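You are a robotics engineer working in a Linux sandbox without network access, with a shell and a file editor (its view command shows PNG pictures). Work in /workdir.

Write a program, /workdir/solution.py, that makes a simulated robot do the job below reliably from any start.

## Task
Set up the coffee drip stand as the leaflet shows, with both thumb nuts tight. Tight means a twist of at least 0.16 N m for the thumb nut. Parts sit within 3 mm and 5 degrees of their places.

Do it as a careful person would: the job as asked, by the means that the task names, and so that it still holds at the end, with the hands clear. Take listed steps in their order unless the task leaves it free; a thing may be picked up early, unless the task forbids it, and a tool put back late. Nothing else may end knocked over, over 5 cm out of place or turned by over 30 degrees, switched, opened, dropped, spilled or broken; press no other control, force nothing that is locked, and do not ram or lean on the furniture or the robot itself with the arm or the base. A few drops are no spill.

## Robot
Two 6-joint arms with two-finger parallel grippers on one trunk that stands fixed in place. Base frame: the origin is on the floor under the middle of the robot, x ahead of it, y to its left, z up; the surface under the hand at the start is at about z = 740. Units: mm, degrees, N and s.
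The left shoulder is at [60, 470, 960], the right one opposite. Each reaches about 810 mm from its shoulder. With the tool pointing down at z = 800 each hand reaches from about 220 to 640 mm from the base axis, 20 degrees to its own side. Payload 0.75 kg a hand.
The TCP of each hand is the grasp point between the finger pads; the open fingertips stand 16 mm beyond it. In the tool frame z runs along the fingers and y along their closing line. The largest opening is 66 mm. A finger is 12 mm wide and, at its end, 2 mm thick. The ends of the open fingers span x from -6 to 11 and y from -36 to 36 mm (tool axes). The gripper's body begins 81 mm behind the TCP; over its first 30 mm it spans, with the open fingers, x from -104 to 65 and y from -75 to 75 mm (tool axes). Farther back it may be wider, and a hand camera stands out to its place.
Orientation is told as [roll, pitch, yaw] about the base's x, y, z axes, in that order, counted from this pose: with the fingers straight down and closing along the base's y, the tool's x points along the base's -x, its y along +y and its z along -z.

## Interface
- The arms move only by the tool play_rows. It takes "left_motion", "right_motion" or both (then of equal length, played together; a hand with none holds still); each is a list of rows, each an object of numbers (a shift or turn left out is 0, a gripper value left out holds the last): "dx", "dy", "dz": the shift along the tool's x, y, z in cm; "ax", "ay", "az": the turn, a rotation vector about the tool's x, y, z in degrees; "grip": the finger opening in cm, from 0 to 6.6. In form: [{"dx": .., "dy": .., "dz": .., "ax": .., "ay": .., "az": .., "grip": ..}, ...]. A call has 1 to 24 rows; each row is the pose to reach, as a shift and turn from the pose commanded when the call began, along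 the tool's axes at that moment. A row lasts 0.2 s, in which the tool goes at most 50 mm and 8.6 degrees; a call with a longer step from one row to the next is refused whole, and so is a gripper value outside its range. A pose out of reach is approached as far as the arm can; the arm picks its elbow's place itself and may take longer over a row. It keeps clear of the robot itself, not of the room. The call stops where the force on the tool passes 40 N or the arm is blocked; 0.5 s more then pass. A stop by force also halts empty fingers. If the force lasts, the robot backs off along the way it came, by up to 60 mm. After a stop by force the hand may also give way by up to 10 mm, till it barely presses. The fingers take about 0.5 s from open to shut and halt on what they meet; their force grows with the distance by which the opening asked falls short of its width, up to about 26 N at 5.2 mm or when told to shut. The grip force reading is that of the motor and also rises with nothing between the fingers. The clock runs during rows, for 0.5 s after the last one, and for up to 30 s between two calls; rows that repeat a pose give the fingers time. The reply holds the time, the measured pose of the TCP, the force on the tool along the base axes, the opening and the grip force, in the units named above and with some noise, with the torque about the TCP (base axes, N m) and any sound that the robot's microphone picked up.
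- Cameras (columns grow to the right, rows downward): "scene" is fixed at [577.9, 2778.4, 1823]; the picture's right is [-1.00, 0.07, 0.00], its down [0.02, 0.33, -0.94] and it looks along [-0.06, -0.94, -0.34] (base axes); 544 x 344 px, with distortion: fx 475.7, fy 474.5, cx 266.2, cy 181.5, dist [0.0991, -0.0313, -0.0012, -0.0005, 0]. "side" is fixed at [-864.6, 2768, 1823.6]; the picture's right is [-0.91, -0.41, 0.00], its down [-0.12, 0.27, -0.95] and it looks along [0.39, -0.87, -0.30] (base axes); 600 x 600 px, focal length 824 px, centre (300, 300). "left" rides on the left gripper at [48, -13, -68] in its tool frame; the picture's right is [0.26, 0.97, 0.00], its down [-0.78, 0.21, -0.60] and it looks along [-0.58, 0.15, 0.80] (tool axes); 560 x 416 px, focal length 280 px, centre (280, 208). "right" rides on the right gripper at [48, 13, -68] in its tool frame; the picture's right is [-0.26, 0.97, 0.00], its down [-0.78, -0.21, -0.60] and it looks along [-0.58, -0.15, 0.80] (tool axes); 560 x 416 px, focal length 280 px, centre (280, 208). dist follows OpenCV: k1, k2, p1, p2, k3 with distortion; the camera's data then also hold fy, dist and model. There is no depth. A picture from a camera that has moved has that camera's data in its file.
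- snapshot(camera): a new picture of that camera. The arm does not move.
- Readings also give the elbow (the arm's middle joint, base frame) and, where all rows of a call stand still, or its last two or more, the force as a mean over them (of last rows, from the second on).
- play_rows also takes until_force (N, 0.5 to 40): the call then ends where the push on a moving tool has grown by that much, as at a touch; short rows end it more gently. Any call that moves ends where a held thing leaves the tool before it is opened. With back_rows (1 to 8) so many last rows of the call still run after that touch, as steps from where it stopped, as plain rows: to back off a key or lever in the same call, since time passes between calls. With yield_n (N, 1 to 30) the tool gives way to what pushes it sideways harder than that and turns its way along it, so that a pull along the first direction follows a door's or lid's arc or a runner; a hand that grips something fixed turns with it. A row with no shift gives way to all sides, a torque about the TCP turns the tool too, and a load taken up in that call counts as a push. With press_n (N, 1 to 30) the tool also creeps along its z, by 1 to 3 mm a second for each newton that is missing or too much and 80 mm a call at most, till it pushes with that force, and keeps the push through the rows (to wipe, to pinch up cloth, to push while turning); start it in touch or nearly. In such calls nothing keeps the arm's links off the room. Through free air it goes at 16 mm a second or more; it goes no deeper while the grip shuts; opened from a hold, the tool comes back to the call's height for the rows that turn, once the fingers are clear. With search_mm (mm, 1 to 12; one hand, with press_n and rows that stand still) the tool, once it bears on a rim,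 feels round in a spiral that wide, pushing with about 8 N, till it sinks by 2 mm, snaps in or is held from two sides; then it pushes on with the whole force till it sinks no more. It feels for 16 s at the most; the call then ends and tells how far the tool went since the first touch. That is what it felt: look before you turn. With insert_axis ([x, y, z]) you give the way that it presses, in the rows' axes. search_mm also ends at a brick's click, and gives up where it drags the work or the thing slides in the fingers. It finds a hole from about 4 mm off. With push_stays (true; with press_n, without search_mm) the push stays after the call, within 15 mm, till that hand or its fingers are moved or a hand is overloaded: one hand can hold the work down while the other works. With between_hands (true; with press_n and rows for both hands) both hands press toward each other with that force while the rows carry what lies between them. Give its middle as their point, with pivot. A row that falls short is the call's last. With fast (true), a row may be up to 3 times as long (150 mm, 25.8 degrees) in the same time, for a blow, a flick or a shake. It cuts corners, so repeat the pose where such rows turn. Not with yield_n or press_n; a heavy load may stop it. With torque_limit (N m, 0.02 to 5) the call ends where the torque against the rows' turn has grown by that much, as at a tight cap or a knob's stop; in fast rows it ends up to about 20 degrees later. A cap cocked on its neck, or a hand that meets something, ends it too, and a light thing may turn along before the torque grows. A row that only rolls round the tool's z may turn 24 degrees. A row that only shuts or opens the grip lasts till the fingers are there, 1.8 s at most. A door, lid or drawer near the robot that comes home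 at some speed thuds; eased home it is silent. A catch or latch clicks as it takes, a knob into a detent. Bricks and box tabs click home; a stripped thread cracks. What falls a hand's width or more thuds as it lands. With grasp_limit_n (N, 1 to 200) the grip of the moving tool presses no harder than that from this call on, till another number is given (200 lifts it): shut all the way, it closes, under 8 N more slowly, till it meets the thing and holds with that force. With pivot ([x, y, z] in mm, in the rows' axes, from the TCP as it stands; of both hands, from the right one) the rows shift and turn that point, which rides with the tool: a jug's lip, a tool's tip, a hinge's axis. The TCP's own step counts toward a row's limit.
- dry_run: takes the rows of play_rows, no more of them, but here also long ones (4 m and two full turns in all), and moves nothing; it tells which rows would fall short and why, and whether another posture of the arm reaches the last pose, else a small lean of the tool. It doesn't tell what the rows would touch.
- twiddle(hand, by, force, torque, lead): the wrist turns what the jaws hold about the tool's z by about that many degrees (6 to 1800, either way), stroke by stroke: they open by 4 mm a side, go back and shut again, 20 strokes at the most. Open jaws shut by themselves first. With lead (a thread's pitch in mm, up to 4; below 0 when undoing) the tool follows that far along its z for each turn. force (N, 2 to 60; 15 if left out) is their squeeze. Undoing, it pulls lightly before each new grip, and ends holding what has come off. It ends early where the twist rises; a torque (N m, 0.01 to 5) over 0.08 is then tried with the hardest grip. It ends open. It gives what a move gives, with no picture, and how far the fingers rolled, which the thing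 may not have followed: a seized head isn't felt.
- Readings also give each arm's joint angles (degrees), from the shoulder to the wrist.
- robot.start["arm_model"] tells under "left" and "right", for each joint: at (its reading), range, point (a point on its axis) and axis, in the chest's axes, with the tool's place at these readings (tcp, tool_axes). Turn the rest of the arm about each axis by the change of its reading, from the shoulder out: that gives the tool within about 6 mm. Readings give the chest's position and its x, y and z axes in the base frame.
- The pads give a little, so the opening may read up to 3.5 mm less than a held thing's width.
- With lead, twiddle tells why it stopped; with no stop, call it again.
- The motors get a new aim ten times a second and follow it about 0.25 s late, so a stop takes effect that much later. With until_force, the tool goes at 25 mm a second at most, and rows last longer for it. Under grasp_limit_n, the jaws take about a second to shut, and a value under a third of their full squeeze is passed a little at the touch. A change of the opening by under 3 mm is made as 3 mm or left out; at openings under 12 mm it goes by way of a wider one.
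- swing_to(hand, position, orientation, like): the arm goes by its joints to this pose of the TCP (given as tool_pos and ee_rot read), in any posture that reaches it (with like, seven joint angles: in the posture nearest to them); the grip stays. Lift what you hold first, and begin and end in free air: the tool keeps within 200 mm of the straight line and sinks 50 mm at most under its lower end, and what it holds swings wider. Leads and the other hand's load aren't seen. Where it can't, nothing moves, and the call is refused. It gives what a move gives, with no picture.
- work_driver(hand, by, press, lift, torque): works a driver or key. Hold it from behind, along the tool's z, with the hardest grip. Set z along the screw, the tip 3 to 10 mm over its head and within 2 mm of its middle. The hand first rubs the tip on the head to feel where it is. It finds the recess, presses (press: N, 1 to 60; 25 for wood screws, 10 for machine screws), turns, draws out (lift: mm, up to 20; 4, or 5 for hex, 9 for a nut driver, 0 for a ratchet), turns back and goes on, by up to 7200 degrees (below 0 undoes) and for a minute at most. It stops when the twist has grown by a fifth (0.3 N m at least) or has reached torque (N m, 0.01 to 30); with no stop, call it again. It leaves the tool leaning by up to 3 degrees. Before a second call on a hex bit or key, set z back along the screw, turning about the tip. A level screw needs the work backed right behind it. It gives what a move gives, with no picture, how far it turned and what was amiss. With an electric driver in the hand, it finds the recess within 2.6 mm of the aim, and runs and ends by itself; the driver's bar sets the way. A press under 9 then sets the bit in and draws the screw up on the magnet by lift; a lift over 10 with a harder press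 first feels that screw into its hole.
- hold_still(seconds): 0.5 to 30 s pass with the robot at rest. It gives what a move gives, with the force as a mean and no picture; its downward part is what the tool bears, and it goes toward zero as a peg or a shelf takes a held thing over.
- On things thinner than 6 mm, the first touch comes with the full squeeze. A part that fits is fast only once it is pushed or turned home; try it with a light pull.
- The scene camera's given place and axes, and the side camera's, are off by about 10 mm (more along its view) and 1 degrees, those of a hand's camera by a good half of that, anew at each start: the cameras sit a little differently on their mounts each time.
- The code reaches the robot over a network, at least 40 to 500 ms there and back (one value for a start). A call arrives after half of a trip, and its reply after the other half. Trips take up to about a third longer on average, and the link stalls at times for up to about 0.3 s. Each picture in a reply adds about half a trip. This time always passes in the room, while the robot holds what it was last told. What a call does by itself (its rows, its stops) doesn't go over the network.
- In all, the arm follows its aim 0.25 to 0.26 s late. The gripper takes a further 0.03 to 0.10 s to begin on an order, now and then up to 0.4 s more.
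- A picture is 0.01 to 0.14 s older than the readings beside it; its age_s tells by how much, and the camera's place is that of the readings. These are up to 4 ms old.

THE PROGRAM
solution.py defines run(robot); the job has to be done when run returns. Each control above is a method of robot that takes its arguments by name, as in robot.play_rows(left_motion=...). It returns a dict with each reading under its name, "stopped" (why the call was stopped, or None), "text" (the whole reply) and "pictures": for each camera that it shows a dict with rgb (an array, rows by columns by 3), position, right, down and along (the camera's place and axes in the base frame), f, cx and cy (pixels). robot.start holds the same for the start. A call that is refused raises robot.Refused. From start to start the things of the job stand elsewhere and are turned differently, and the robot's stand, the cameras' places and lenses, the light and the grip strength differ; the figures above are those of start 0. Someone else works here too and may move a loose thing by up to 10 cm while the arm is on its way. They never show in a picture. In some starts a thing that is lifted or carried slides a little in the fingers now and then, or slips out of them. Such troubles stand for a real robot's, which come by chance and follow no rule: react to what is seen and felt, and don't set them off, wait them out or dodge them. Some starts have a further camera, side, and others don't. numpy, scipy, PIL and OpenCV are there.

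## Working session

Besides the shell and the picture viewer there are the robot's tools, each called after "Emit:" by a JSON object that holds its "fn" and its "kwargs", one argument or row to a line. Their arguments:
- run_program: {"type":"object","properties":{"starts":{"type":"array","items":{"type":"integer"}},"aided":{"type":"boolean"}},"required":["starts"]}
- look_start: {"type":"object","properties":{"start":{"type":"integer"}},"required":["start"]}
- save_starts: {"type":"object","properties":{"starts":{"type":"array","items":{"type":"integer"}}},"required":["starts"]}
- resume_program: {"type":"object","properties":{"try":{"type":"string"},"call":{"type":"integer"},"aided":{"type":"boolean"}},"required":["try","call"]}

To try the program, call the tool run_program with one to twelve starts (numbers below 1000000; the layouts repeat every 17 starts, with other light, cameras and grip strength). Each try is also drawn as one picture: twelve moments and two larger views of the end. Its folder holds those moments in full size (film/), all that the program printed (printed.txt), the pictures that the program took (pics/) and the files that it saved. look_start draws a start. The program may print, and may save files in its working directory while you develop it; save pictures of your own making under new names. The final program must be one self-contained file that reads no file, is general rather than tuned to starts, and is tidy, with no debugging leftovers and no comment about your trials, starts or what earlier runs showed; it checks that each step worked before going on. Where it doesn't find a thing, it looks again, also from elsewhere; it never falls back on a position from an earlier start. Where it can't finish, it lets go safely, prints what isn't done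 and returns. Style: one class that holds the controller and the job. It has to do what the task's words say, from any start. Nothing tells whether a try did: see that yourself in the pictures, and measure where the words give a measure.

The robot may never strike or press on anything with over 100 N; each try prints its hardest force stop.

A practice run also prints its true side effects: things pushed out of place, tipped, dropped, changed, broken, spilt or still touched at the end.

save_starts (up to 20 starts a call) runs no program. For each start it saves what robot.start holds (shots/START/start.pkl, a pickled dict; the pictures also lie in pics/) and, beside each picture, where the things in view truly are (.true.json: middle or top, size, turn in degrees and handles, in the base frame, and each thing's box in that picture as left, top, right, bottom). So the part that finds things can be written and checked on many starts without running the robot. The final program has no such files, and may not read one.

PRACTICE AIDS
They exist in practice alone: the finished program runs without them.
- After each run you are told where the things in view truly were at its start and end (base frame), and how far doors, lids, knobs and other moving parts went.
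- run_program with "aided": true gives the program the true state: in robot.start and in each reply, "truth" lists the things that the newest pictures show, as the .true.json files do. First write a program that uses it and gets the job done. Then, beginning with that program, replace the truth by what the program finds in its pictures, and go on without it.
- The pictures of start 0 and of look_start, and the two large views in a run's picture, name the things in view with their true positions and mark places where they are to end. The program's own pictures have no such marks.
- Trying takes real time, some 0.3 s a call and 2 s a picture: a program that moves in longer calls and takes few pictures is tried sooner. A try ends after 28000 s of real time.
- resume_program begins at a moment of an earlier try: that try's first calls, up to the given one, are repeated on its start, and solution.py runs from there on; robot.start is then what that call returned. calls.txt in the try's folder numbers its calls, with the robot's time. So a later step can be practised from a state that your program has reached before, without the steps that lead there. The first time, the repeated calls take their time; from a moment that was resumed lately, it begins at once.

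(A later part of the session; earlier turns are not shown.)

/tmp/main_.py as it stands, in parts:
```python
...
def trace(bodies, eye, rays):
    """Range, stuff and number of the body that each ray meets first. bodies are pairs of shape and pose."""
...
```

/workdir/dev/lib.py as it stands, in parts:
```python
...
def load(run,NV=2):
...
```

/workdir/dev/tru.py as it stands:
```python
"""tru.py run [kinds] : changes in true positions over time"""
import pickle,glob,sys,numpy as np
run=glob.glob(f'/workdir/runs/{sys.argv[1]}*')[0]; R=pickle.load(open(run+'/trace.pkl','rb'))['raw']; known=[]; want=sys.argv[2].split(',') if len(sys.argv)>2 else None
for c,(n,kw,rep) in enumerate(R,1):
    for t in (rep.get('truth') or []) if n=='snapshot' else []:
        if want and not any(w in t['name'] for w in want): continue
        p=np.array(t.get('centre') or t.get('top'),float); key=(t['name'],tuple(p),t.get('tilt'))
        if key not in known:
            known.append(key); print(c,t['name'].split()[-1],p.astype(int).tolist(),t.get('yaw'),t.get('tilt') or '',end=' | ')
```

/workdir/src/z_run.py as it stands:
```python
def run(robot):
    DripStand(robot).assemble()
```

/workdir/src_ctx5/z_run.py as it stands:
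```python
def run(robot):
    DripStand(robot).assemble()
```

View /workdir/v/a.png

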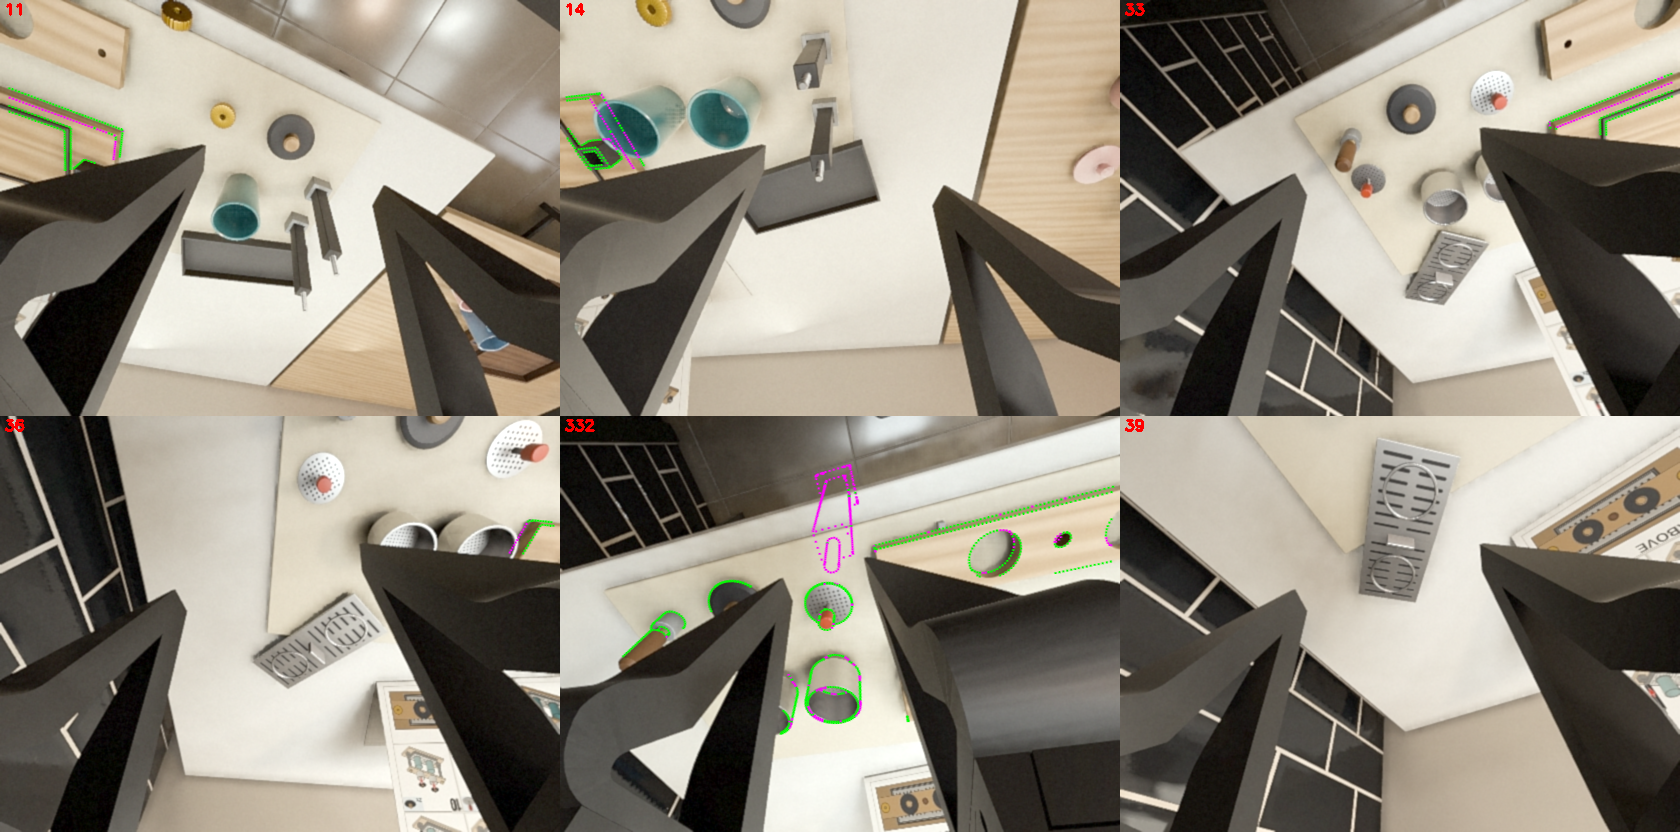

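```bash
cd /workdir && grep -n -A22 "STATE nut" runs/019_start55/log.txt | cut -c1-250; python3 - <<'EOF'
import pickle
R=pickle.load(open('/workdir/runs/019_start55/trace.pkl','rb'))['raw']
for c in range(321,327):
    n,kw,rep=R[c-1]; print(c,n,len(kw.get('left_motion',[])),rep.get('left_joint angles'),[l for l in rep['text'].split('\n') if 'reach' in l])
EOF
```

```text
228: 321   620 STATE nut
229- 321   620 cpu 69 wall 982
230- 321   620   plan cpu 6.6
231- 321   620 TAKE nut left  cost 11.1 at [325.7 300.3 754.4] tilt 91 grip [-1.4  0.4 12.4] lean 34 heading -179
232- 324   641   STOP None | t: 640.7 left_tool_pos: [285.9, 302.8, 811.5] left_ee_rot: [-18.8, 30.5, 176.7] left_ft_force: [3.5, -6.2, 1.3] left_ft_
233- 325   642 SETBACK RuntimeError('the left arm was stopped: out of reach')
234- 326   643   grip 52 -> 51.9 f0.0 moved [ 0.4 -0.7  0.8]
235- 327   644   grip 66 -> 65.9 f0.0 moved [ 0.  0. -0.]
236- 327   644   plan cpu 6.7
237- 327   644 TAKE nut left  cost 11.2 at [325.7 300.3 754.4] tilt 91 grip [-1.4  0.4 12.4] lean 34 heading -179
238- 330   653   look l ?nut:0.75 
239- 331   654   STOP None | t: 654.1 left_tool_pos: [286.5, 301.9, 813.3] left_ee_rot: [-19.8, 30.1, 174.1] left_ft_force: [-1.0, 0.2, 1.0] left_ft_
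240- 332   655 SETBACK RuntimeError('the left arm was stopped: out of reach')
241- 333   656   grip 52 -> 51.9 f0.1 moved [ 0.5 -0.1  0.1]
242- 334   657   grip 66 -> 65.9 f0.1 moved [ 0.   0.  -0.1]
243- 334   657   plan cpu 6.2
244- 334   657 TAKE nut left  cost 10.5 at [326.6 299.3 754.9] tilt 91 grip [ 0.7 -0.2 11.2] lean 34 heading -180
245- 335   665   STOP None | t: 664.9 left_tool_pos: [289.7, 300.8, 815.3] left_ee_rot: [-19.3, 30.6, 174.4] left_ft_force: [-0.8, 0.8, 1.7] left_ft_
246- 336   666 SETBACK RuntimeError('the left arm was stopped: out of reach')
247- 337   667   grip 52 -> 51.9 f0.2 moved [ 0.6 -0.3  0.3]
248- 338   668   grip 66 -> 65.9 f0.1 moved [ 0.1  0.  -0. ]
249- 338   668   plan cpu 6.1
250- 338   668 TAKE nut left  cost 10.4 at [326.6 299.3 754.9] tilt 91 grip [ 0.7 -0.2 11.2] lean 34 heading -180
321 snapshot 0 None []
322 play_rows 0 [55.3, 24.8, 0.0, 66.8, -20.8, 62.8, 41.1] []
323 play_rows 24 [59.4, 15.4, 0.0, 123.8, -48.0, 48.4, -45.3] []
324 play_rows 11 [60.8, 12.1, 0.0, 140.5, -56.2, 44.1, -70.0] ["left hand out of reach, approached as far as the arm can: row 11 (row 11: the arm would meet the robot's body; short by 3.0 mm and 1.0 degrees)"]
325 play_rows 1 [61.0, 12.0, 0.0, 140.6, -56.2, 44.1, -70.6] []
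326 play_rows 1 [60.9, 11.8, 0.0, 140.6, -56.3, 44.1, -71.0] []
```

```bash
cd /workdir && grep -n "STATE nut" runs/019_start57/log.txt; awk '$1>=640 && $1<=806' runs/019_start57/log.txt | grep -v "settle\|grip 40\|cpu" | cut -c1-150 | awk '!/STROKE 1[0-9][0-9]|STROKE [89][0-9]/ || NR%6==0' | grep -v "grip 0 -> 2[5-8]" | head -70; python3 dev/tru.py 019_start57 nut,plinth,bridge
```

```text
274: 393   812 STATE nut
 642  1350   STROKE 34.0 (True,) [-0.  -0.2  0. ]
 645  1356   STOP stopped in row 7 (left hand): the torque grew by the amount asked; the commanded pose is now the measured one | t: 1355.9 left_tool_
 648  1360   STROKE 36.0 (True,) [-0.  -0.2  0. ]
 652  1368   STOP stopped in row 6 (left hand): the torque grew by the amount asked; the commanded pose is now the measured one | t: 1367.7 left_tool_
 655  1372   STROKE 33.0 (True,) [-0.  -0.2  0. ]
 660  1381   STOP stopped in row 6 (left hand): the torque grew by the amount asked; the commanded pose is now the measured one | t: 1381.0 left_tool_
 663  1386   STROKE 35.0 (True,) [-0.  -0.2  0. ]
 668  1399   STROKE 90.0 (False,) [-0.  -0.2  0. ]
 671  1405   STOP stopped in row 7 (left hand): the torque grew by the amount asked; the commanded pose is now the measured one | t: 1404.6 left_tool_
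 674  1409   STROKE 39.0 (True,) [-0.  -0.2  0. ]
 677  1415   STOP stopped in row 8 (left hand): the torque grew by the amount asked; the commanded pose is now the measured one | t: 1415.4 left_tool_
 680  1420   STROKE 40.0 (True,) [-0.  -0.2  0. ]
 684  1428   STOP stopped in row 8 (left hand): the torque grew by the amount asked; the commanded pose is now the measured one | t: 1427.6 left_tool_
 687  1432   STROKE 42.0 (True,) [-0.  -0.2  0. ]
 693  1443   STOP stopped in row 8 (left hand): the torque grew by the amount asked; the commanded pose is now the measured one | t: 1443.0 left_tool_
 696  1448   STROKE 42.0 (True,) [-0.  -0.2  0. ]
 702  1458   STOP stopped in row 5 (left hand): the held thing left the tool; the commanded pose is now the measured one | t: 1458.0 left_tool_pos: [5
 703  1459 SETBACK RuntimeError('the left arm was stopped: stopped in row 5 (left hand): the held thing left the tool; the commanded pose is now the m
 704  1460   grip 13 -> 13.0 f0.1 moved [2.2 0.2 3. ]
 705  1461   grip 66 -> 66.0 f0.0 moved [0. 0. 0.]
 708  1466   look l ?nut:0.61 
 711  1471   look l ?nut:0.78 
 718  1482   STOP stopped in row 4 (left hand): the torque grew by the amount asked; the commanded pose is now the measured one | t: 1482.4 left_tool_
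 721  1487   STROKE 24.0 (True,) [ 0.2 -0.4  0.7]
 724  1492   STOP stopped in row 4 (left hand): the torque grew by the amount asked; the commanded pose is now the measured one | t: 1491.8 left_tool_
 727  1496   STROKE 20.0 (True,) [ 0.2 -0.4  0.7]
 731  1503   STOP stopped in row 4 (left hand): the torque grew by the amount asked; the commanded pose is now the measured one | t: 1503.1 left_tool_
 734  1508   STROKE 24.0 (True,) [ 0.2 -0.4  0.6]
 737  1513   STOP stopped in row 5 (left hand): the torque grew by the amount asked; the commanded pose is now the measured one | t: 1512.9 left_tool_
 740  1517   STROKE 23.0 (True,) [ 0.2 -0.4  0.5]
 752  1549   STOP stopped in row 8 (left hand): the torque grew by the amount asked; the commanded pose is now the measured one | t: 1549.3 left_tool_
 755  1554   STROKE 46.0 (True,) [ 0.2 -0.4  0. ]
 759  1561   STOP stopped in row 6 (left hand): the torque grew by the amount asked; the commanded pose is now the measured one | t: 1561.3 left_tool_
 762  1566   STROKE 34.0 (True,) [ 0.2 -0.4  0. ]
 765  1573   STOP stopped in row 13 (left hand): the held thing left the tool; the commanded pose is now the measured one | t: 1573.4 left_tool_pos: [
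 766  1574 SETBACK RuntimeError('the left arm was stopped: stopped in row 13 (left hand): the held thing left the tool; the commanded pose is now the 
 767  1576   grip 13 -> 13.0 f0.1 moved [ 0.3 -0.3  1.6]
 769  1579   grip 66 -> 66.0 f0.2 moved [0. 0. 0.]
 773  1588   look l ?nut:0.18 
 776  1592   look l ?nut:0.14 
 780  1599   grip 0 -> 0.0 f20.4 moved [-1.  -1.9  0.5]
 780  1599 SETBACK RuntimeError('the fingers missed the nut')
 781  1600   grip 13 -> 13.0 f0.0 moved [ 0.3 -0.2 -0.4]
 783  1604   grip 66 -> 66.0 f0.1 moved [0. 0. 0.]
 786  1606   look l ?nut:0.14 
 789  1610   look l ?nut:0.23 
 793  1617   grip 0 -> 0.0 f20.1 moved [-1.2 -2.3  1.8]
 793  1617 SETBACK RuntimeError('the fingers missed the nut')
 794  1618   grip 13 -> 13.0 f0.2 moved [ 0.3 -0.4 -1.1]
 796  1621   grip 66 -> 66.0 f0.1 moved [0. 0. 0.]
 799  1624   look l ?nut:0.36 
 802  1628   look l ?nut:0.19 
 804  1632   grip 0 -> 0.0 f20.1 moved [-1.4 -1.7  1.1]
 804  1632 SETBACK RuntimeError('the fingers missed the nut')
 804  1632 FAILED nut the fingers missed the nut
 805  1633   grip 13 -> 13.0 f0.1 moved [0.1 0.2 0. ]
5 bridge [468, -35, 762] -90.0  | 5 nut [501, 152, 755] -49.0  | 5 nut [414, 148, 753] -87.0 59 | 60 nut [413, 148, 753] -87.0 59 | 258 nut [413, 148, 753] -86.0 58 | 303 nut [414, 148, 752] -85.0 57 | 336 nut [414, 148, 752] -85.0 56 | 372 bridge [467, -32, 786] -89.0 1 | 376 bridge [614, -35, 944] -91.0 1 | 379 bridge [613, -35, 943] -91.0 1 | 391 bridge [610, -35, 902] -90.0  | 391 nut [414, 148, 752] -84.0 55 | 406 nut [502, 151, 769] -49.0  | 410 nut [457, 8, 776] -30.0 1 | 418 nut [454, 8, 755] -30.0  | 429 nut [412, 149, 766] -83.0 55 | 434 nut [608, 96, 934] 90.0 1 | 443 bridge [610, -36, 902] -90.0  | 443 nut [610, 95, 922] 90.0  | 459 nut [453, 7, 764] -30.0 1 | 463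 nut [610, -166, 940] -34.0 1 | 469 bridge [611, -36, 902] -90.0  | 469 nut [610, -165, 922] -34.0  | 708 nut [611, 95, 915] -93.0  | 773 bridge [617, -35, 902] -93.0  | 773 nut [610, -164, 922] -37.0  | 773 nut [623, 95, 915] -117.0  | 799 nut [623, 96, 915] -117.0  | 
```

```bash
cd /workdir && ls && wc -l src/*.py && cat build.sh && nproc
```

```text
build.sh
dev
pics
runs
shots
solution.py
src
src_ctx5
start0
v
  172 src/a_geometry.py
  155 src/b_shapes.py
  229 src/c_pictures.py
  101 src/d_finding.py
  180 src/e_consts.py
   25 src/f_class.py
  175 src/g_filter.py
   80 src/h_motion.py
  141 src/i_survey.py
   69 src/j_planning.py
  146 src/k_seats.py
  292 src/l_handling.py
    2 src/z_run.py
 1767 total
#!/bin/bash
# usage: build.sh [hook files...]
cd /workdir; cat src/[a-y]_*.py > solution.py
if [ $# -eq 0 ]; then cat src/z_run.py >> solution.py; else for f in "$@"; do cat $f >> solution.py; done; fi
python3 -c "import ast;ast.parse(open('/workdir/solution.py').read())" && wc -l solution.py
2
```

```bash
cd /workdir && cat src/a_geometry.py src/b_shapes.py src/c_pictures.py
```

```text
"""Sets up the coffee drip stand with two arms, guided by the hand cameras.

The parts' shapes are matched to the edges in the pictures. One Kalman filter keeps the poses of all
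parts together with the errors of both arms. Grips are planned against that map, and every step is
checked by sight and by the arm's readings. Lengths are in mm, angles in radians.
"""
from types import SimpleNamespace as Record

import cv2
import numpy as np
from scipy.optimize import linear_sum_assignment
from scipy.spatial.transform import Rotation

DEG = np.pi / 180
X, Y, Z = range(3)
UP = np.array([0., 0., 1.])


# ---------------------------------------------------------------- rigid motions

def norm(v):
    return np.linalg.norm(v, axis=-1)


def unit(v):
    return v / (norm(v)[..., None] + 1e-12)


def ramp(value, low, high):
    return np.clip((value - low) / (high - low), 0, 1)


def turn(axis, angle):
    """Rotation matrices about a coordinate axis."""
    R = np.zeros(np.shape(angle) + (3, 3))
    i, j = (axis + 1) % 3, (axis + 2) % 3
    R[..., axis, axis] = 1
    R[..., i, i] = R[..., j, j] = np.cos(angle)
    R[..., j, i] = np.sin(angle)
    R[..., i, j] = -np.sin(angle)
    return R


def pose(p=(0, 0, 0), R=np.eye(3)):
    T = np.zeros(np.broadcast_shapes(np.shape(p)[:-1], np.shape(R)[:-2]) + (4, 4))
    T[..., :3, :3], T[..., :3, 3], T[..., 3, 3] = R, p, 1
    return T


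def spin(angle):
    return pose(R=turn(Z, angle))


def inv(T):
    R = np.swapaxes(T[..., :3, :3], -1, -2)
    return pose(-(R @ T[..., :3, 3:])[..., 0], R)


def carry(T, points):
    return points @ np.swapaxes(T[..., :3, :3], -1, -2) + (T[:3, 3] if T.ndim == 2 else T[..., None, :3, 3])


def shifted(T, shift):
    return pose(T[..., :3, 3] + shift, T[..., :3, :3])


def nudge(T, twist):
    """Shifts a pose and turns it about its own origin, both along the outer axes."""
    return pose(T[:3, 3] + twist[..., :3], Rotation.from_rotvec(twist[..., 3:]).as_matrix() @ T[:3, :3])


def delta(A, B):
    """The twist that nudges B to A."""
    return np.r_[A[:3, 3] - B[:3, 3], Rotation.from_matrix(A[:3, :3] @ B[:3, :3].T).as_rotvec()]


def lever(offset):
    """Maps a twist to the same motion told about a point that lies offset farther."""
    A = np.eye(6)
    A[:3, 3:] = np.cross(np.eye(3), offset).T
    return A


def axes_of(T):
    return np.kron(np.eye(2), T[:3, :3])


def spread(shift, angle):
    """Standard deviations of a twist, from mm and degrees."""
    return np.r_[np.ones(3) * shift, np.ones(3) * angle * DEG]


def tilt_of(T):
    return np.arccos(np.clip(T[..., 2, 2], -1, 1))


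def levelled(T):
    """The pose set upright by the shortest turn."""
    return nudge(T, np.r_[0, 0, 0, unit(np.cross(T[:3, Z], UP)) * tilt_of(T)])


# ---------------------------------------------------------------- the arms

UPPER_ARM, FOREARM, HAND = np.array([59.55, 0, 300]), 300., 199.8
DOWN = np.diag([-1., 1, -1])
JOINT_LOW = np.array([-170, -100, 21, -150, 12, -165]) * DEG
JOINT_HIGH = np.array([170, 69, 170, 150, 124, 165]) * DEG


def shoulder(side):
    return np.array([60, 470 * side, 960.])


def chain(side, q):
    """Tool pose, joint axes and points on them. side is +1 for the left arm and -1 for the right."""
    q = np.moveaxis(q, -1, 0)
    R1 = turn(Z, -side * q[0])
    R2 = R1 @ turn(Y, q[1])
    R3 = R2 @ turn(Y, q[2])
    R4 = R3 @ turn(Z, -side * q[3])
    R5 = R4 @ turn(Y, q[4])
    elbow = shoulder(side) + R2 @ UPPER_ARM
    wrist = elbow + FOREARM * R3[..., Z]
    tool = pose(wrist + HAND * R5[..., Z], R5 @ turn(Z, -side * q[5]))
    axes = [-side * R1[..., Z], R1[..., Y], R1[..., Y], -side * R3[..., Z], R4[..., Y], -side * R5[..., Z]]
    points = np.broadcast_arrays(shoulder(side), shoulder(side), elbow, wrist, wrist, wrist)
    return tool, np.stack(axes, -2), np.stack(points, -2)


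def forward(side, q):
    return chain(side, q)[0]


def jacobian(side, q):
    tool, axes, points = chain(side, q)
    return np.c_[np.cross(axes, tool[:3, 3] - points), axes].T


def backward(side, T):
    """Joint angles with the elbow up. A pose out of reach gives a straight arm pointing to it."""
    x, y, z = np.moveaxis(T[..., :3, 3] - HAND * T[..., :3, Z] - shoulder(side), -1, 0)
    upper, crank = norm(UPPER_ARM), np.arctan2(UPPER_ARM[X], UPPER_ARM[Z])
    bend = np.arccos(np.clip((x * x + y * y + z * z - upper ** 2 - FOREARM ** 2) / (2 * upper * FOREARM), -1, 1))
    heading = np.arctan2(y, x)
    lean = np.arctan2(np.hypot(x, y), z) - np.arctan2(FOREARM * np.sin(bend), upper + FOREARM * np.cos(bend)) - crank
    M = turn(Y, -lean - bend - crank) @ turn(Z, -heading) @ T[..., :3, :3]
    return np.stack([-side * heading, lean, bend + crank, -side * np.arctan2(M[..., 1, 2], M[..., 0, 2]),
                     tilt_of(M), -side * np.arctan2(M[..., 2, 1], -M[..., 2, 0])], -1)


def sagging(side, q):
    """Rough torque of the arm's own weight on each joint, N m."""
    tool, axes, points = chain(side, q)
    elbow, wrist = points[..., 2, :], points[..., 3, :]
    masses = [((shoulder(side) + elbow) / 2, .8, 2), ((elbow + wrist) / 2, .8, 3), (wrist + 90 * tool[..., :3, Z], .9, 6)]
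    return sum((np.cross(at[..., None, :] - points, -.00981 * kg * UP) * axes).sum(-1) * (np.arange(6) < joints)
               for at, kg, joints in masses)


def read_tool(reply, name):
    return pose(reply[name + '_tool_pos'], Rotation.from_euler('xyz', reply[name + '_ee_rot'], True).as_matrix() @ DOWN)


def read_joints(reply, name, side):
    """The joint readings, sharpened with the finer reading of the tool's place."""
    q = np.delete(reply[name + '_joint angles'], 2) * DEG
    noise = spread(.1, .04)
    J = jacobian(side, q) / noise[:, None]
    miss = delta(read_tool(reply, name), forward(side, q)) / noise
    return q + np.linalg.solve(J.T @ J + np.eye(6) / (.05 * DEG) ** 2, J.T @ miss)


# ---------------------------------------------------------------- shapes

GROUND, WOOD, BLACK, STEEL, TEAL, DEEP, BRASS, RED, GREY, BROWN, SHADE, SLOT, SHINY, BORE, SLATE, SOOT = range(16)
# Each stuff's brightness, red over green and green over blue, and then how much these vary.
COLOURS, SHADINGS = np.hsplit(np.array([
    [.84, .05, .12, .14, .02, .04], [.67, .18, .28, .13, .05, .07], [.26, .06, .12, .10, .05, .07],
    [.56, .04, .07, .27, .04, .05], [.44, -.10, .18, .12, .08, .05], [.17, -.70, .03, .08, .30, .05],
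    [.60, .24, .70, .22, .07, .30], [.43, .75, .40, .12, .20, .25], [.53, .05, .13, .12, .03, .05],
    [.31, .38, .52, .07, .07, .12], [.35, .25, .45, .10, .05, .12], [.18, .10, .20, .09, .20, .30],
    [.72, .06, .14, .20, .03, .05], [.36, .08, .10, .11, .04, .05], [.35, .05, .09, .07, .05, .07],
    [.18, .12, .21, .09, .07, .14]]), 2)
# The upright faces of a box are darker than its top.
FLANKS = np.array([{WOOD: SHADE, SLATE: SOOT}.get(stuff, stuff) for stuff in range(len(COLOURS))])


def block(x, y, low, high, stuff=SLATE, at=(0, 0)):
    return [(at[0] - x, at[0] + x, at[1] - y, at[1] + y, low, high, stuff)]


def walls(x, y, thick, low, high, stuff, at=(0, 0)):
    half = thick / 2
    return [b for s in (-1, 1) for b in block(half, y, low, high, stuff, (at[0] + s * (x - half), at[1]))
            + block(x - thick, half, low, high, stuff, (at[0], at[1] + s * (y - half)))]


def make_shape(blocks=(), lathes=(), holes=()):
    """A body made of boxes and of profiles (radius, height, stuff) turned about upright axes."""
    blocks = np.array(blocks, float).reshape(-1, 7)
    cones = np.array([(x, y, *a[:2], *b) for x, y, line in lathes for a, b in zip(line, line[1:])], float).reshape(-1, 7)
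    points, tangents = [], []
    for box in blocks:
        for k in range(3):
            i, j = (k + 1) % 3, (k + 2) % 3
            count = int((box[2 * k + 1] - box[2 * k]) / 3)
            for u in box[2 * i:2 * i + 2]:
                for v in box[2 * j:2 * j + 2]:
                    edge = np.empty((count, 3))
                    edge[:, k] = np.linspace(*box[2 * k:2 * k + 2], 2 * count + 1)[1::2]
                    edge[:, i], edge[:, j] = u, v
                    points.append(edge)
                    tangents.append(np.tile(np.eye(3)[k], (count, 1)))
    for x, y, line in lathes:
        for r, z, *_ in line:
            if r > 0:
                ring = turn(Z, np.linspace(0, 2 * np.pi, int(max(16, 2.5 * r)), endpoint=False))
                points.append([x, y, z] + r * ring[..., X])
                tangents.append(ring[..., Y])
    points = np.concatenate(points)
    low, high = points.min(0), points.max(0)
    middle = (low + high) / 2
    return Record(blocks=blocks, cones=cones, holes=holes, points=points, tangents=np.concatenate(tangents),
                  low=low, high=high, middle=middle, radius=norm(points - middle).max() + 1)


def turned(*line):
    return make_shape(lathes=[(0, 0, line)])


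CUP_Y, POST_Y = 52.1, 130.2
BRIDGE_HOLES = [(0, 0, 6)] + [(0, s * y, r) for s in (-1, 1) for y, r in ((CUP_Y, 20.6), (POST_Y, 3.7))]
SHAPES = dict(
    base=make_shape(block(59.2, 149.2, 0, 18, WOOD) + walls(49.5, 102.7, 3.45, 18, 23, SLATE)
                    + walls(12.9, 12.9, 4.3, 18, 41.2, SLATE, (0, -POST_Y)) + walls(12.9, 12.9, 4.3, 18, 41.2, SLATE, (0, POST_Y))),
    pan=make_shape(block(42.3, 95.5, 0, 4) + walls(44.9, 98.1, 2.6, 0, 17.6, SLATE)),
    grid=make_shape(block(40.7, 93.8, 12.8, 14.2, STEEL) + block(15.3, 2.4, 14.2, 35.6, GREY)
                    + [b for k in range(1, 8) for x in (-19, 19) for y in (-12 * k, 12 * k)
                       for b in block(14.6, 1.8, 14.2, 14.25, SLOT, (x, y))],
                    [(0, y, [(28.8, 14.2), (28.8, 17, SHINY), (26.2, 17, SHINY), (26.2, 14.2, SHINY)]) for y in (-CUP_Y, CUP_Y)]),
    beaker=turned((0, 0), (23.1, 0, TEAL), (28.8, 75, TEAL), (26, 75, TEAL), (20, 4, DEEP), (0, 4, DEEP)),
    post=make_shape(block(7.6, 7.6, 0, 130), [(0, 0, [(2.9, 130), (2.9, 153.7, STEEL), (0, 153.7, STEEL)])]),
    holder=make_shape(walls(13.4, 13.4, 4.6, 0, 19.6, GREY)),
    bridge=make_shape(block(29, 148.2, .2, 11.8, WOOD), holes=BRIDGE_HOLES,
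                      lathes=[(x, y, [(r, .2), (r, 11.8, SHADE if r > 10 else SLOT)]) for x, y, r in BRIDGE_HOLES]),
    nut=turned((3.35, 0), (7.3, 0, BRASS), (7.3, 5.8, BRASS), (13.65, 5.8, BRASS), (13.65, 14.9, BRASS), (3.35, 14.9, BRASS), (3.35, 0, SLOT)),
    cup=turned((0, 0), (18.8, 0, SHINY), (18.8, 15.9, SHINY), (28, 15.9, SHINY), (28, 57.9, SHINY), (26, 57.9, SHINY),
               (26, 18.5, BORE), (0, 18.5, STEEL)),
    disc=turned((0, 0), (24, 0, STEEL), (24, 2.2, STEEL), (3, 2.2, STEEL), (3, 22.7, STEEL), (6.9, 22.7, RED),
                (6.9, 37.5, RED), (0, 37.5, RED)),
    lid=turned((0, 0), (24, 0, BLACK), (24, 6, BLACK), (29.1, 6, BLACK), (29.1, 7.4, BLACK), (22.2, 11.3, BLACK),
               (9, 11.3, BLACK), (9, 24, WOOD), (7.4, 25.7, WOOD), (0, 25.7, WOOD)),
    brush=turned((0, 0), (5, 0, BRASS), (5, 30.8, BRASS), (8.9, 30.8, BROWN), (8.9, 74.5, BROWN), (6.1, 77.9, BROWN), (0, 77.9, BROWN)),
    stand=turned((11.9, 0), (11.9, 21, GREY), (6.2, 21, GREY), (6.2, 0, GREY)))


def outline(shape, eye):
    """Points and tangents of all edges, with the silhouettes of the turned parts as seen from eye."""
    points, tangents = [shape.points], [shape.tangents]
    for x, y, r0, z0, r1, z1, _ in shape.cones:
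        count = int(abs(z1 - z0) / 2)
        if count:
            radius = r0 + (r1 - r0) * (eye[Z] - z0) / (z1 - z0)
            half = np.arccos(np.clip(radius / (np.hypot(eye[X] - x, eye[Y] - y) + 1e-9), -1, 1))
            for out in turn(Z, np.arctan2(eye[Y] - y, eye[X] - x) + np.array([-half, half]))[..., X]:
                a, b = [x, y, z0] + r0 * out, [x, y, z1] + r1 * out
                points.append(np.linspace(a, b, 2 * count + 1)[1::2])
                tangents.append(np.tile(unit(b - a), (count, 1)))
    return np.concatenate(points), np.concatenate(tangents)


def cast(shape, eye, rays):
    """How far each ray goes before it meets the shape, and the stuff that it meets."""
    ranges, stuffs, tops = [], [], shape.blocks[:, 6].astype(int)
    dx, dy, dz = rays.T[:, :, None]
    with np.errstate(all='ignore'):
        near, far = -np.inf, np.inf
        for k, d in enumerate((dx, dy, dz)):
            a, b = (shape.blocks[:, 2 * k] - eye[k]) / d, (shape.blocks[:, 2 * k + 1] - eye[k]) / d
            near, far = np.maximum(near, np.minimum(a, b)), np.minimum(far, np.maximum(a, b))
        hit = (near < far) & (near > 0)
        for x, y, r in shape.holes:
            hit &= np.hypot(eye[X] + near * dx - x, eye[Y] + near * dy - y) > r
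        ranges.append(np.where(hit, near, np.inf))
        stuffs.append(np.where(near == b, tops, FLANKS[tops]))
        x, y, r0, z0, r1, z1, stuff = shape.cones.T
        flat, x, y = z0 == z1, eye[X] - x, eye[Y] - y
        slope = (r1 - r0) / np.where(flat, 1, z1 - z0)
        r = r0 + slope * (eye[Z] - z0)
        a, b = dx * dx + dy * dy - (slope * dz) ** 2, x * dx + y * dy - r * slope * dz
        root = np.sqrt(b * b - a * (x * x + y * y - r * r))
        for sign in (-1, 1):
            t = np.where(flat, (z0 - eye[Z]) / dz, (sign * root - b) / a)
            z, out = eye[Z] + t * dz, np.hypot(x + t * dx, y + t * dy)
            hit = np.where(flat, (out - r0) * (out - r1) <= 0, (z - z0) * (z - z1) <= 0) & (t > 0)
            ranges.append(np.where(hit, t, np.inf))
            stuffs.append(np.broadcast_to(stuff.astype(int), hit.shape))
    ranges = np.concatenate(ranges, 1)
    return ranges.min(1), np.concatenate(stuffs, 1)[np.arange(len(rays)), ranges.argmin(1)]


def trace(bodies, eye, rays):
    """Range, stuff and number of the body that each ray meets first. bodies are pairs of shape and pose."""
    far, stuff, who = np.full(len(rays), np.inf), np.full(len(rays), GROUND), np.full(len(rays), -1)
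    for k, (shape, T) in enumerate(bodies):
        middle = carry(T, shape.middle) - eye
        i = np.flatnonzero(middle @ middle - (rays @ middle) ** 2 < shape.radius ** 2)
        if len(i):
            t, met = cast(shape, carry(inv(T), eye), rays[i] @ T[:3, :3])
            first = t < far[i]
            far[i[first]], stuff[i[first]], who[i[first]] = t[first], met[first], k
    return far, stuff, who


def distance(shape, points):
    """Distance of points in the shape's own frame from it; below zero inside its boxes."""
    gap = np.full(len(points), np.inf)
    for box in shape.blocks[shape.blocks[:, 6] != SLOT]:
        out = np.maximum(box[0:6:2] - points, points - box[1:6:2])
        gap = np.minimum(gap, norm(np.maximum(out, 0)) + np.minimum(out.max(1), 0))
    for x, y, r0, z0, r1, z1, _ in shape.cones:
        r, z = np.hypot(points[:, X] - x, points[:, Y] - y) - r0, points[:, Z] - z0
        along = np.clip((r * (r1 - r0) + z * (z1 - z0)) / ((r1 - r0) ** 2 + (z1 - z0) ** 2), 0, 1)
        gap = np.minimum(gap, np.hypot(r - along * (r1 - r0), z - along * (z1 - z0)))
    return gap


# ---------------------------------------------------------------- pictures

DRAWS = np.r_[np.zeros((1, 6)), 1.2 * np.random.default_rng(0).standard_normal((2500, 6))]


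def develop(rgb):
    """A picture balanced on its bright ground: sharp, and as brightness and two hues both sharp and soft."""
    image = cv2.GaussianBlur(np.float32(rgb), (0, 0), .6)
    pixels = image[::4, ::4].reshape(-1, 3)
    bright = pixels[pixels.sum(1) >= np.percentile(pixels.sum(1), 75)]
    image *= np.float32([.96, .93, .86] / np.maximum(np.median(bright, 0), 1))
    tones = np.dstack([image.mean(2), -np.diff(np.log(image + .05))])
    return Record(image=image, tones=tones, soft=cv2.GaussianBlur(tones, (0, 0), 1.3), free=np.ones_like(image[..., 0]))


def halved(view):
    """The view at half the size, for things so near that their shapes' small faults would show."""
    small = {name: cv2.resize(getattr(view, name), None, fx=.5, fy=.5, interpolation=cv2.INTER_AREA) for name in ('image', 'tones', 'free')}
    lens = Record(focal=view.lens.focal / 2, centre=view.lens.centre / 2 - .25)
    return Record(lens=lens, soft=cv2.GaussianBlur(small['tones'], (0, 0), 1.3), **small)


def project(lens, camera, points):
    """Pixels and depths of points."""
    seen = carry(inv(camera), points)
    return lens.focal * seen[..., :2] / np.maximum(seen[..., 2:], 1) + lens.centre, seen[..., 2]


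def rays_of(lens, camera, pixels):
    return unit(np.c_[(pixels - lens.centre) / lens.focal, np.ones(len(pixels))]) @ camera[:3, :3].T


def sample(image, pixels, border=cv2.BORDER_REPLICATE):
    pixels = np.float32(pixels)
    return cv2.remap(image, pixels[..., 0], pixels[..., 1], cv2.INTER_LINEAR, borderMode=border)


def uncovered(view, pixels):
    return sample(view.free, pixels.reshape(-1, *pixels.shape[-2:]), cv2.BORDER_CONSTANT).reshape(pixels.shape[:-1]) > .99


def showing(view, camera, T, edges):
    return uncovered(view, project(view.lens, camera, carry(T, edges.points))[0])


def contrast(stuffs):
    """Which change of tone tells two stuffs apart, and how clearly."""
    expected = COLOURS[stuffs[:, 1]] - COLOURS[stuffs[:, 0]]
    telling = expected / (SHADINGS[stuffs] ** 2).sum(1)
    return telling, (telling * expected).sum(1)


def agreement(steps, stuffs):
    """How far steps in tone go the way that is expected between two stuffs; 1 for the full step."""
    telling, clearness = contrast(stuffs)
    return ((steps * telling).sum(-1) + 8 * np.abs(steps[..., 0]) / (1 + clearness ** 2)) / (1 + clearness)


def edge_offsets(view, pixels, normals, stuffs, reach):
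    """Seeks along each normal for the step between two stuffs. Gives its offset and its strength."""
    steps = np.arange(-np.ceil(reach) - 2, np.ceil(reach) + 2.1, .5)
    line = pixels + normals * steps[:, None, None]
    image, tones = sample(view.image, line), sample(view.tones, line)
    slope = norm(image[3:] - image[:-3]) / 1.5
    gate = ramp(agreement(tones[5:] - tones[:-5], stuffs), .04, .25)
    steps, before, peak, after = steps[1:-4, None] + .75, slope[:-2], slope[1:-1], slope[2:]
    merit = ((peak >= before) & (peak > after)) * gate * np.minimum(peak, .25) * np.exp(-.85 * (steps / reach) ** 2)
    best = merit.argmax(0), np.arange(len(pixels))
    before, peak, after = before[best], peak[best], after[best]
    offsets = steps[best[0], 0] + np.clip(.25 * (before - after) / np.minimum(before - 2 * peak + after, -1e-6), -.5, .5)
    return offsets, (merit[best] > 0) * gate[best] * ramp(peak, .015, .12)


def visible_edges(view, camera, bodies, k):
    """The edge points of body k that show in a view, with their normals in the picture and the stuffs beside them."""
    shape, T = bodies[k]
    eye = camera[:3, 3]
    points, tangents = outline(shape, carry(inv(T), eye))
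    spots = carry(T, points)
    pixels, depth = project(view.lens, camera, spots)
    keep = (depth > 15) & uncovered(view, pixels)
    if keep.sum() < 6:
        return Record(points=[])
    points, spots, pixels = points[keep], spots[keep], pixels[keep]
    along = project(view.lens, camera, spots + tangents[keep] @ T[:3, :3].T)[0] - pixels
    normals = unit(along)[:, ::-1] * [1, -1]
    rays = rays_of(view.lens, camera, np.concatenate([pixels + step * normals for step in (-1, 1, 0, -3, 3)]))
    far, stuffs, who = (a.reshape(5, -1) for a in trace(bodies, eye, rays))
    narrow_crease = (FLANKS[stuffs[0]] == FLANKS[stuffs[1]]) & (stuffs[:2] != stuffs[3:]).any(0)
    keep = (stuffs[0] != stuffs[1]) & ~narrow_crease & (who[:2] == k).any(0) & (far[2] > norm(spots - eye) - 1.5)
    stuffs = stuffs[:2, keep].T
    return Record(points=points[keep], normals=normals[keep], stuffs=stuffs, outward=((who[0] == k) * 1. - (who[1] == k))[keep],
                  weights=np.minimum(1, .8 * norm(along[keep])) * ramp(contrast(stuffs)[1], -.8, 3.5))


def edge_slopes(lens, camera, T, edges):
    """How the edges move in the picture with a twist of their body, and with a likely swelling of its outline."""
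    spots = carry(T, edges.points)
    pixels, depth = project(lens, camera, spots)
    depth = np.maximum(depth, 15)
    pull = np.c_[edges.normals * lens.focal, ((lens.centre - pixels) * edges.normals).sum(1)] / depth[:, None] @ camera[:3, :3].T
    return np.c_[pull, np.cross(spots - T[:3, 3], pull), edges.outward * np.hypot(.2, .25 * lens.focal / depth)]


def measure_edges(view, camera, T, edges, reach):
    """Offsets of the edges in the picture, their weights and their slopes."""
    pixels = project(view.lens, camera, carry(T, edges.points))[0]
    offsets, weights = edge_offsets(view, pixels, edges.normals, edges.stuffs, reach)
    return offsets, weights * edges.weights * uncovered(view, pixels), edge_slopes(view.lens, camera, T, edges)


def weigh(slopes, weights, offsets):
    """Information and evidence on a twist whatever the swelling, and the swelling's slopes for a given twist."""
    H, g = slopes.T @ (slopes * weights[:, None]), slopes.T @ (weights * offsets)
    share = np.r_[H[6, :6], g[6]] / (H[6, 6] + 1)
    return H[:6, :6] - np.outer(H[6, :6], share[:6]), g[:6] - H[6, :6] * share[6], share


def edge_support(view, camera, poses, edges):
    """How well the picture bears the edges out, for many poses of their body at once."""
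    take = slice(None, None, 1 + len(edges.points) // 150)
    pixels = project(view.lens, camera, carry(poses, edges.points[take]))[0]
    step = sample(view.soft, pixels + 1.5 * edges.normals[take]) - sample(view.soft, pixels - 1.5 * edges.normals[take])
    rarity = 1 / (.1 + ((edges.normals[take] @ edges.normals[take].T) ** 2).mean(1))
    support = np.clip(agreement(step, edges.stuffs[take]), -.3, .5) * uncovered(view, pixels)
    return support @ (edges.weights[take] * rarity) * take.step


def robust(errors, scale):
    return 1 / (1 + (errors / scale) ** 2) ** 2


def root_of(cov):
    values, vectors = np.linalg.eigh(cov)
    return vectors * np.sqrt(np.maximum(values, 0))


def align(looks, bodies, k, cov):
    """Fits body k to its edges. looks are pairs of view and camera pose; cov tells how far off the body may be."""
    seen = [(view, camera, visible_edges(view, camera, bodies, k)) for view, camera in looks]
    seen = [look for look in seen if len(look[2].points) > 5]
    return fit_edges(seen, bodies[k][1], cov) if seen else Record(pose=bodies[k][1], count=0, quality=0)


def fit_edges(seen, start, cov):
    """A random search that narrows down, then robust least squares. The quality is the share of edges found."""
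    twist, root = np.zeros(6), root_of(cov)

    def measure(reach):
        return [np.concatenate(part) for part in
                zip(*(measure_edges(view, camera, nudge(start, twist), edges, reach) for view, camera, edges in seen))]

    doubt, guesses, scale = np.percentile(norm(measure(1)[2][:, :6] @ root), 80), np.zeros((1, 6)), 1.
    while doubt * scale > 1.5:
        draws = DRAWS[:max(30, int(min(300 * doubt, len(DRAWS)) / len(guesses)))]
        guesses = (guesses[:, None] + scale * draws).reshape(-1, 6)
        support = sum(edge_support(view, camera, nudge(start, guesses @ root.T), edges) for view, camera, edges in seen)
        guesses = guesses[np.argsort(.008 * support.max() * (guesses ** 2).sum(1) - support)[:20]]
        twist, scale = root @ guesses[0], .45 * scale
    swelling = 0
    for reach in (3.5, 2.5, 1.5, 1.5):
        offsets, weights, slopes = measure(reach)
        offsets += slopes[:, :6] @ twist
        for scale in (reach, reach / 2, max(reach / 4, .5)):
            information, evidence, share = weigh(slopes, weights * robust(offsets - slopes @ np.r_[twist, swelling], scale), offsets)
            twist = np.linalg.solve(np.eye(6) + cov @ information, cov @ evidence)
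            swelling = share[6] - share[:6] @ twist
    expected = np.concatenate([edges.weights * showing(view, camera, nudge(start, twist), edges) for view, camera, edges in seen])
    found = np.minimum(3 * weights, expected) * robust(offsets - slopes @ np.r_[twist, swelling], 1.3)
    facing = (np.concatenate([edges.normals for *_, edges in seen]) @ turn(Z, np.arange(6) * 30 * DEG)[:, :2, X].T) ** 4
    overall = found.sum() / (expected.sum() + 3)
    return Record(pose=nudge(start, twist), information=information, evidence=evidence, count=expected.sum(),
                  quality=(overall + ((found @ facing + overall) / (expected @ facing + 1)).min()) / 2)


# ---------------------------------------------------------------- the gripper

OPEN, TIP = 66., 16.


def finger_section(back):
    """Extent of a finger at some distance behind its tip: x from and to, y from and to beyond half the opening."""
    flare = np.maximum(back - 42, 0)
    return -2.2 - .364 * back, 7.6 + .201 * back, .101 * back, 2.1 + .439 * back + 1.4 * np.minimum(flare, 12)


def finger_edges(width):
    """Straight edges of both fingers as the hand camera sees them, as points and tangents."""
    back = np.linspace(2, 40, 26)
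    (_, x1, _, y1), (x0, _, y0, _) = finger_section(back), finger_section(1.5 * back)
    lines = [np.c_[x1, y1, TIP - back][::-1], np.c_[np.linspace(6, -.7, 8), np.zeros(8), np.full(8, TIP)],
             np.c_[x0, y0, TIP - 1.5 * back]]
    points = np.concatenate(lines) + [0, width / 2, 0]
    tangents = np.concatenate([np.tile(unit(line[-1] - line[0]), (len(line), 1)) for line in lines])
    return np.r_[points, points * [1, -1, 1]], np.r_[tangents, tangents * [-1, 1, -1]]


def fit_mount(views, mount):
    """Corrects the camera's place on the hand by the outlines of the fingers. Gives it with the fit's quality."""
    seen = []
    for view in views:
        points, tangents = finger_edges(view.width)
        along = project(view.lens, mount, points + tangents)[0] - project(view.lens, mount, points)[0]
        seen.append((view, mount, Record(points=points, normals=unit(along)[:, ::-1] * [1, -1], weights=np.ones(len(points)),
                                         outward=0, stuffs=np.tile([GROUND, BLACK], (len(points), 1)))))
    fit = max((fit_edges(seen, pose(shift), np.diag(spread(6, .35) ** 2)) for shift in 6 * DRAWS[:5, :3]), key=lambda fit: fit.quality)
    return inv(fit.pose) @ mount, fit.quality


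def finger_free(lens, mount, width):
    """Where the picture is not covered by the fingers."""
    free = np.zeros(lens.size, np.uint8)
    free[3:-3, 3:-3] = 1
    outer, inner = np.array([0, 40, 50, 56, 66]), np.array([90, 0])
    (_, x1, _, y1), (x0, _, y0, _) = finger_section(outer), finger_section(inner)
    rim = np.r_[np.c_[x1, y1 + [0, 0, 2, 6, 30], TIP - outer], [[-10, 80, -70]], np.c_[x0, y0, TIP - inner], [[7.6, 0, TIP]]]
    for s in (-1, 1):
        corners = np.int32(project(lens, mount, (rim + [0, width / 2, 0]) * [1, s, 1])[0].round())
        cv2.fillPoly(free, [corners], 0)
    return np.float32(cv2.erode(free, np.ones((7, 7), np.uint8)))


def cover_balls(view, camera, centres, radii):
    """Takes what some balls hide out of a view."""
    for pixel, depth, radius in zip(*project(view.lens, camera, centres), radii):
        if depth > radius + 10 and norm(pixel) < 2000:
            cv2.circle(view.free, tuple(map(int, pixel)), int(view.lens.focal * (1.1 * radius + 1.5) / depth + 2), 0, -1)
```

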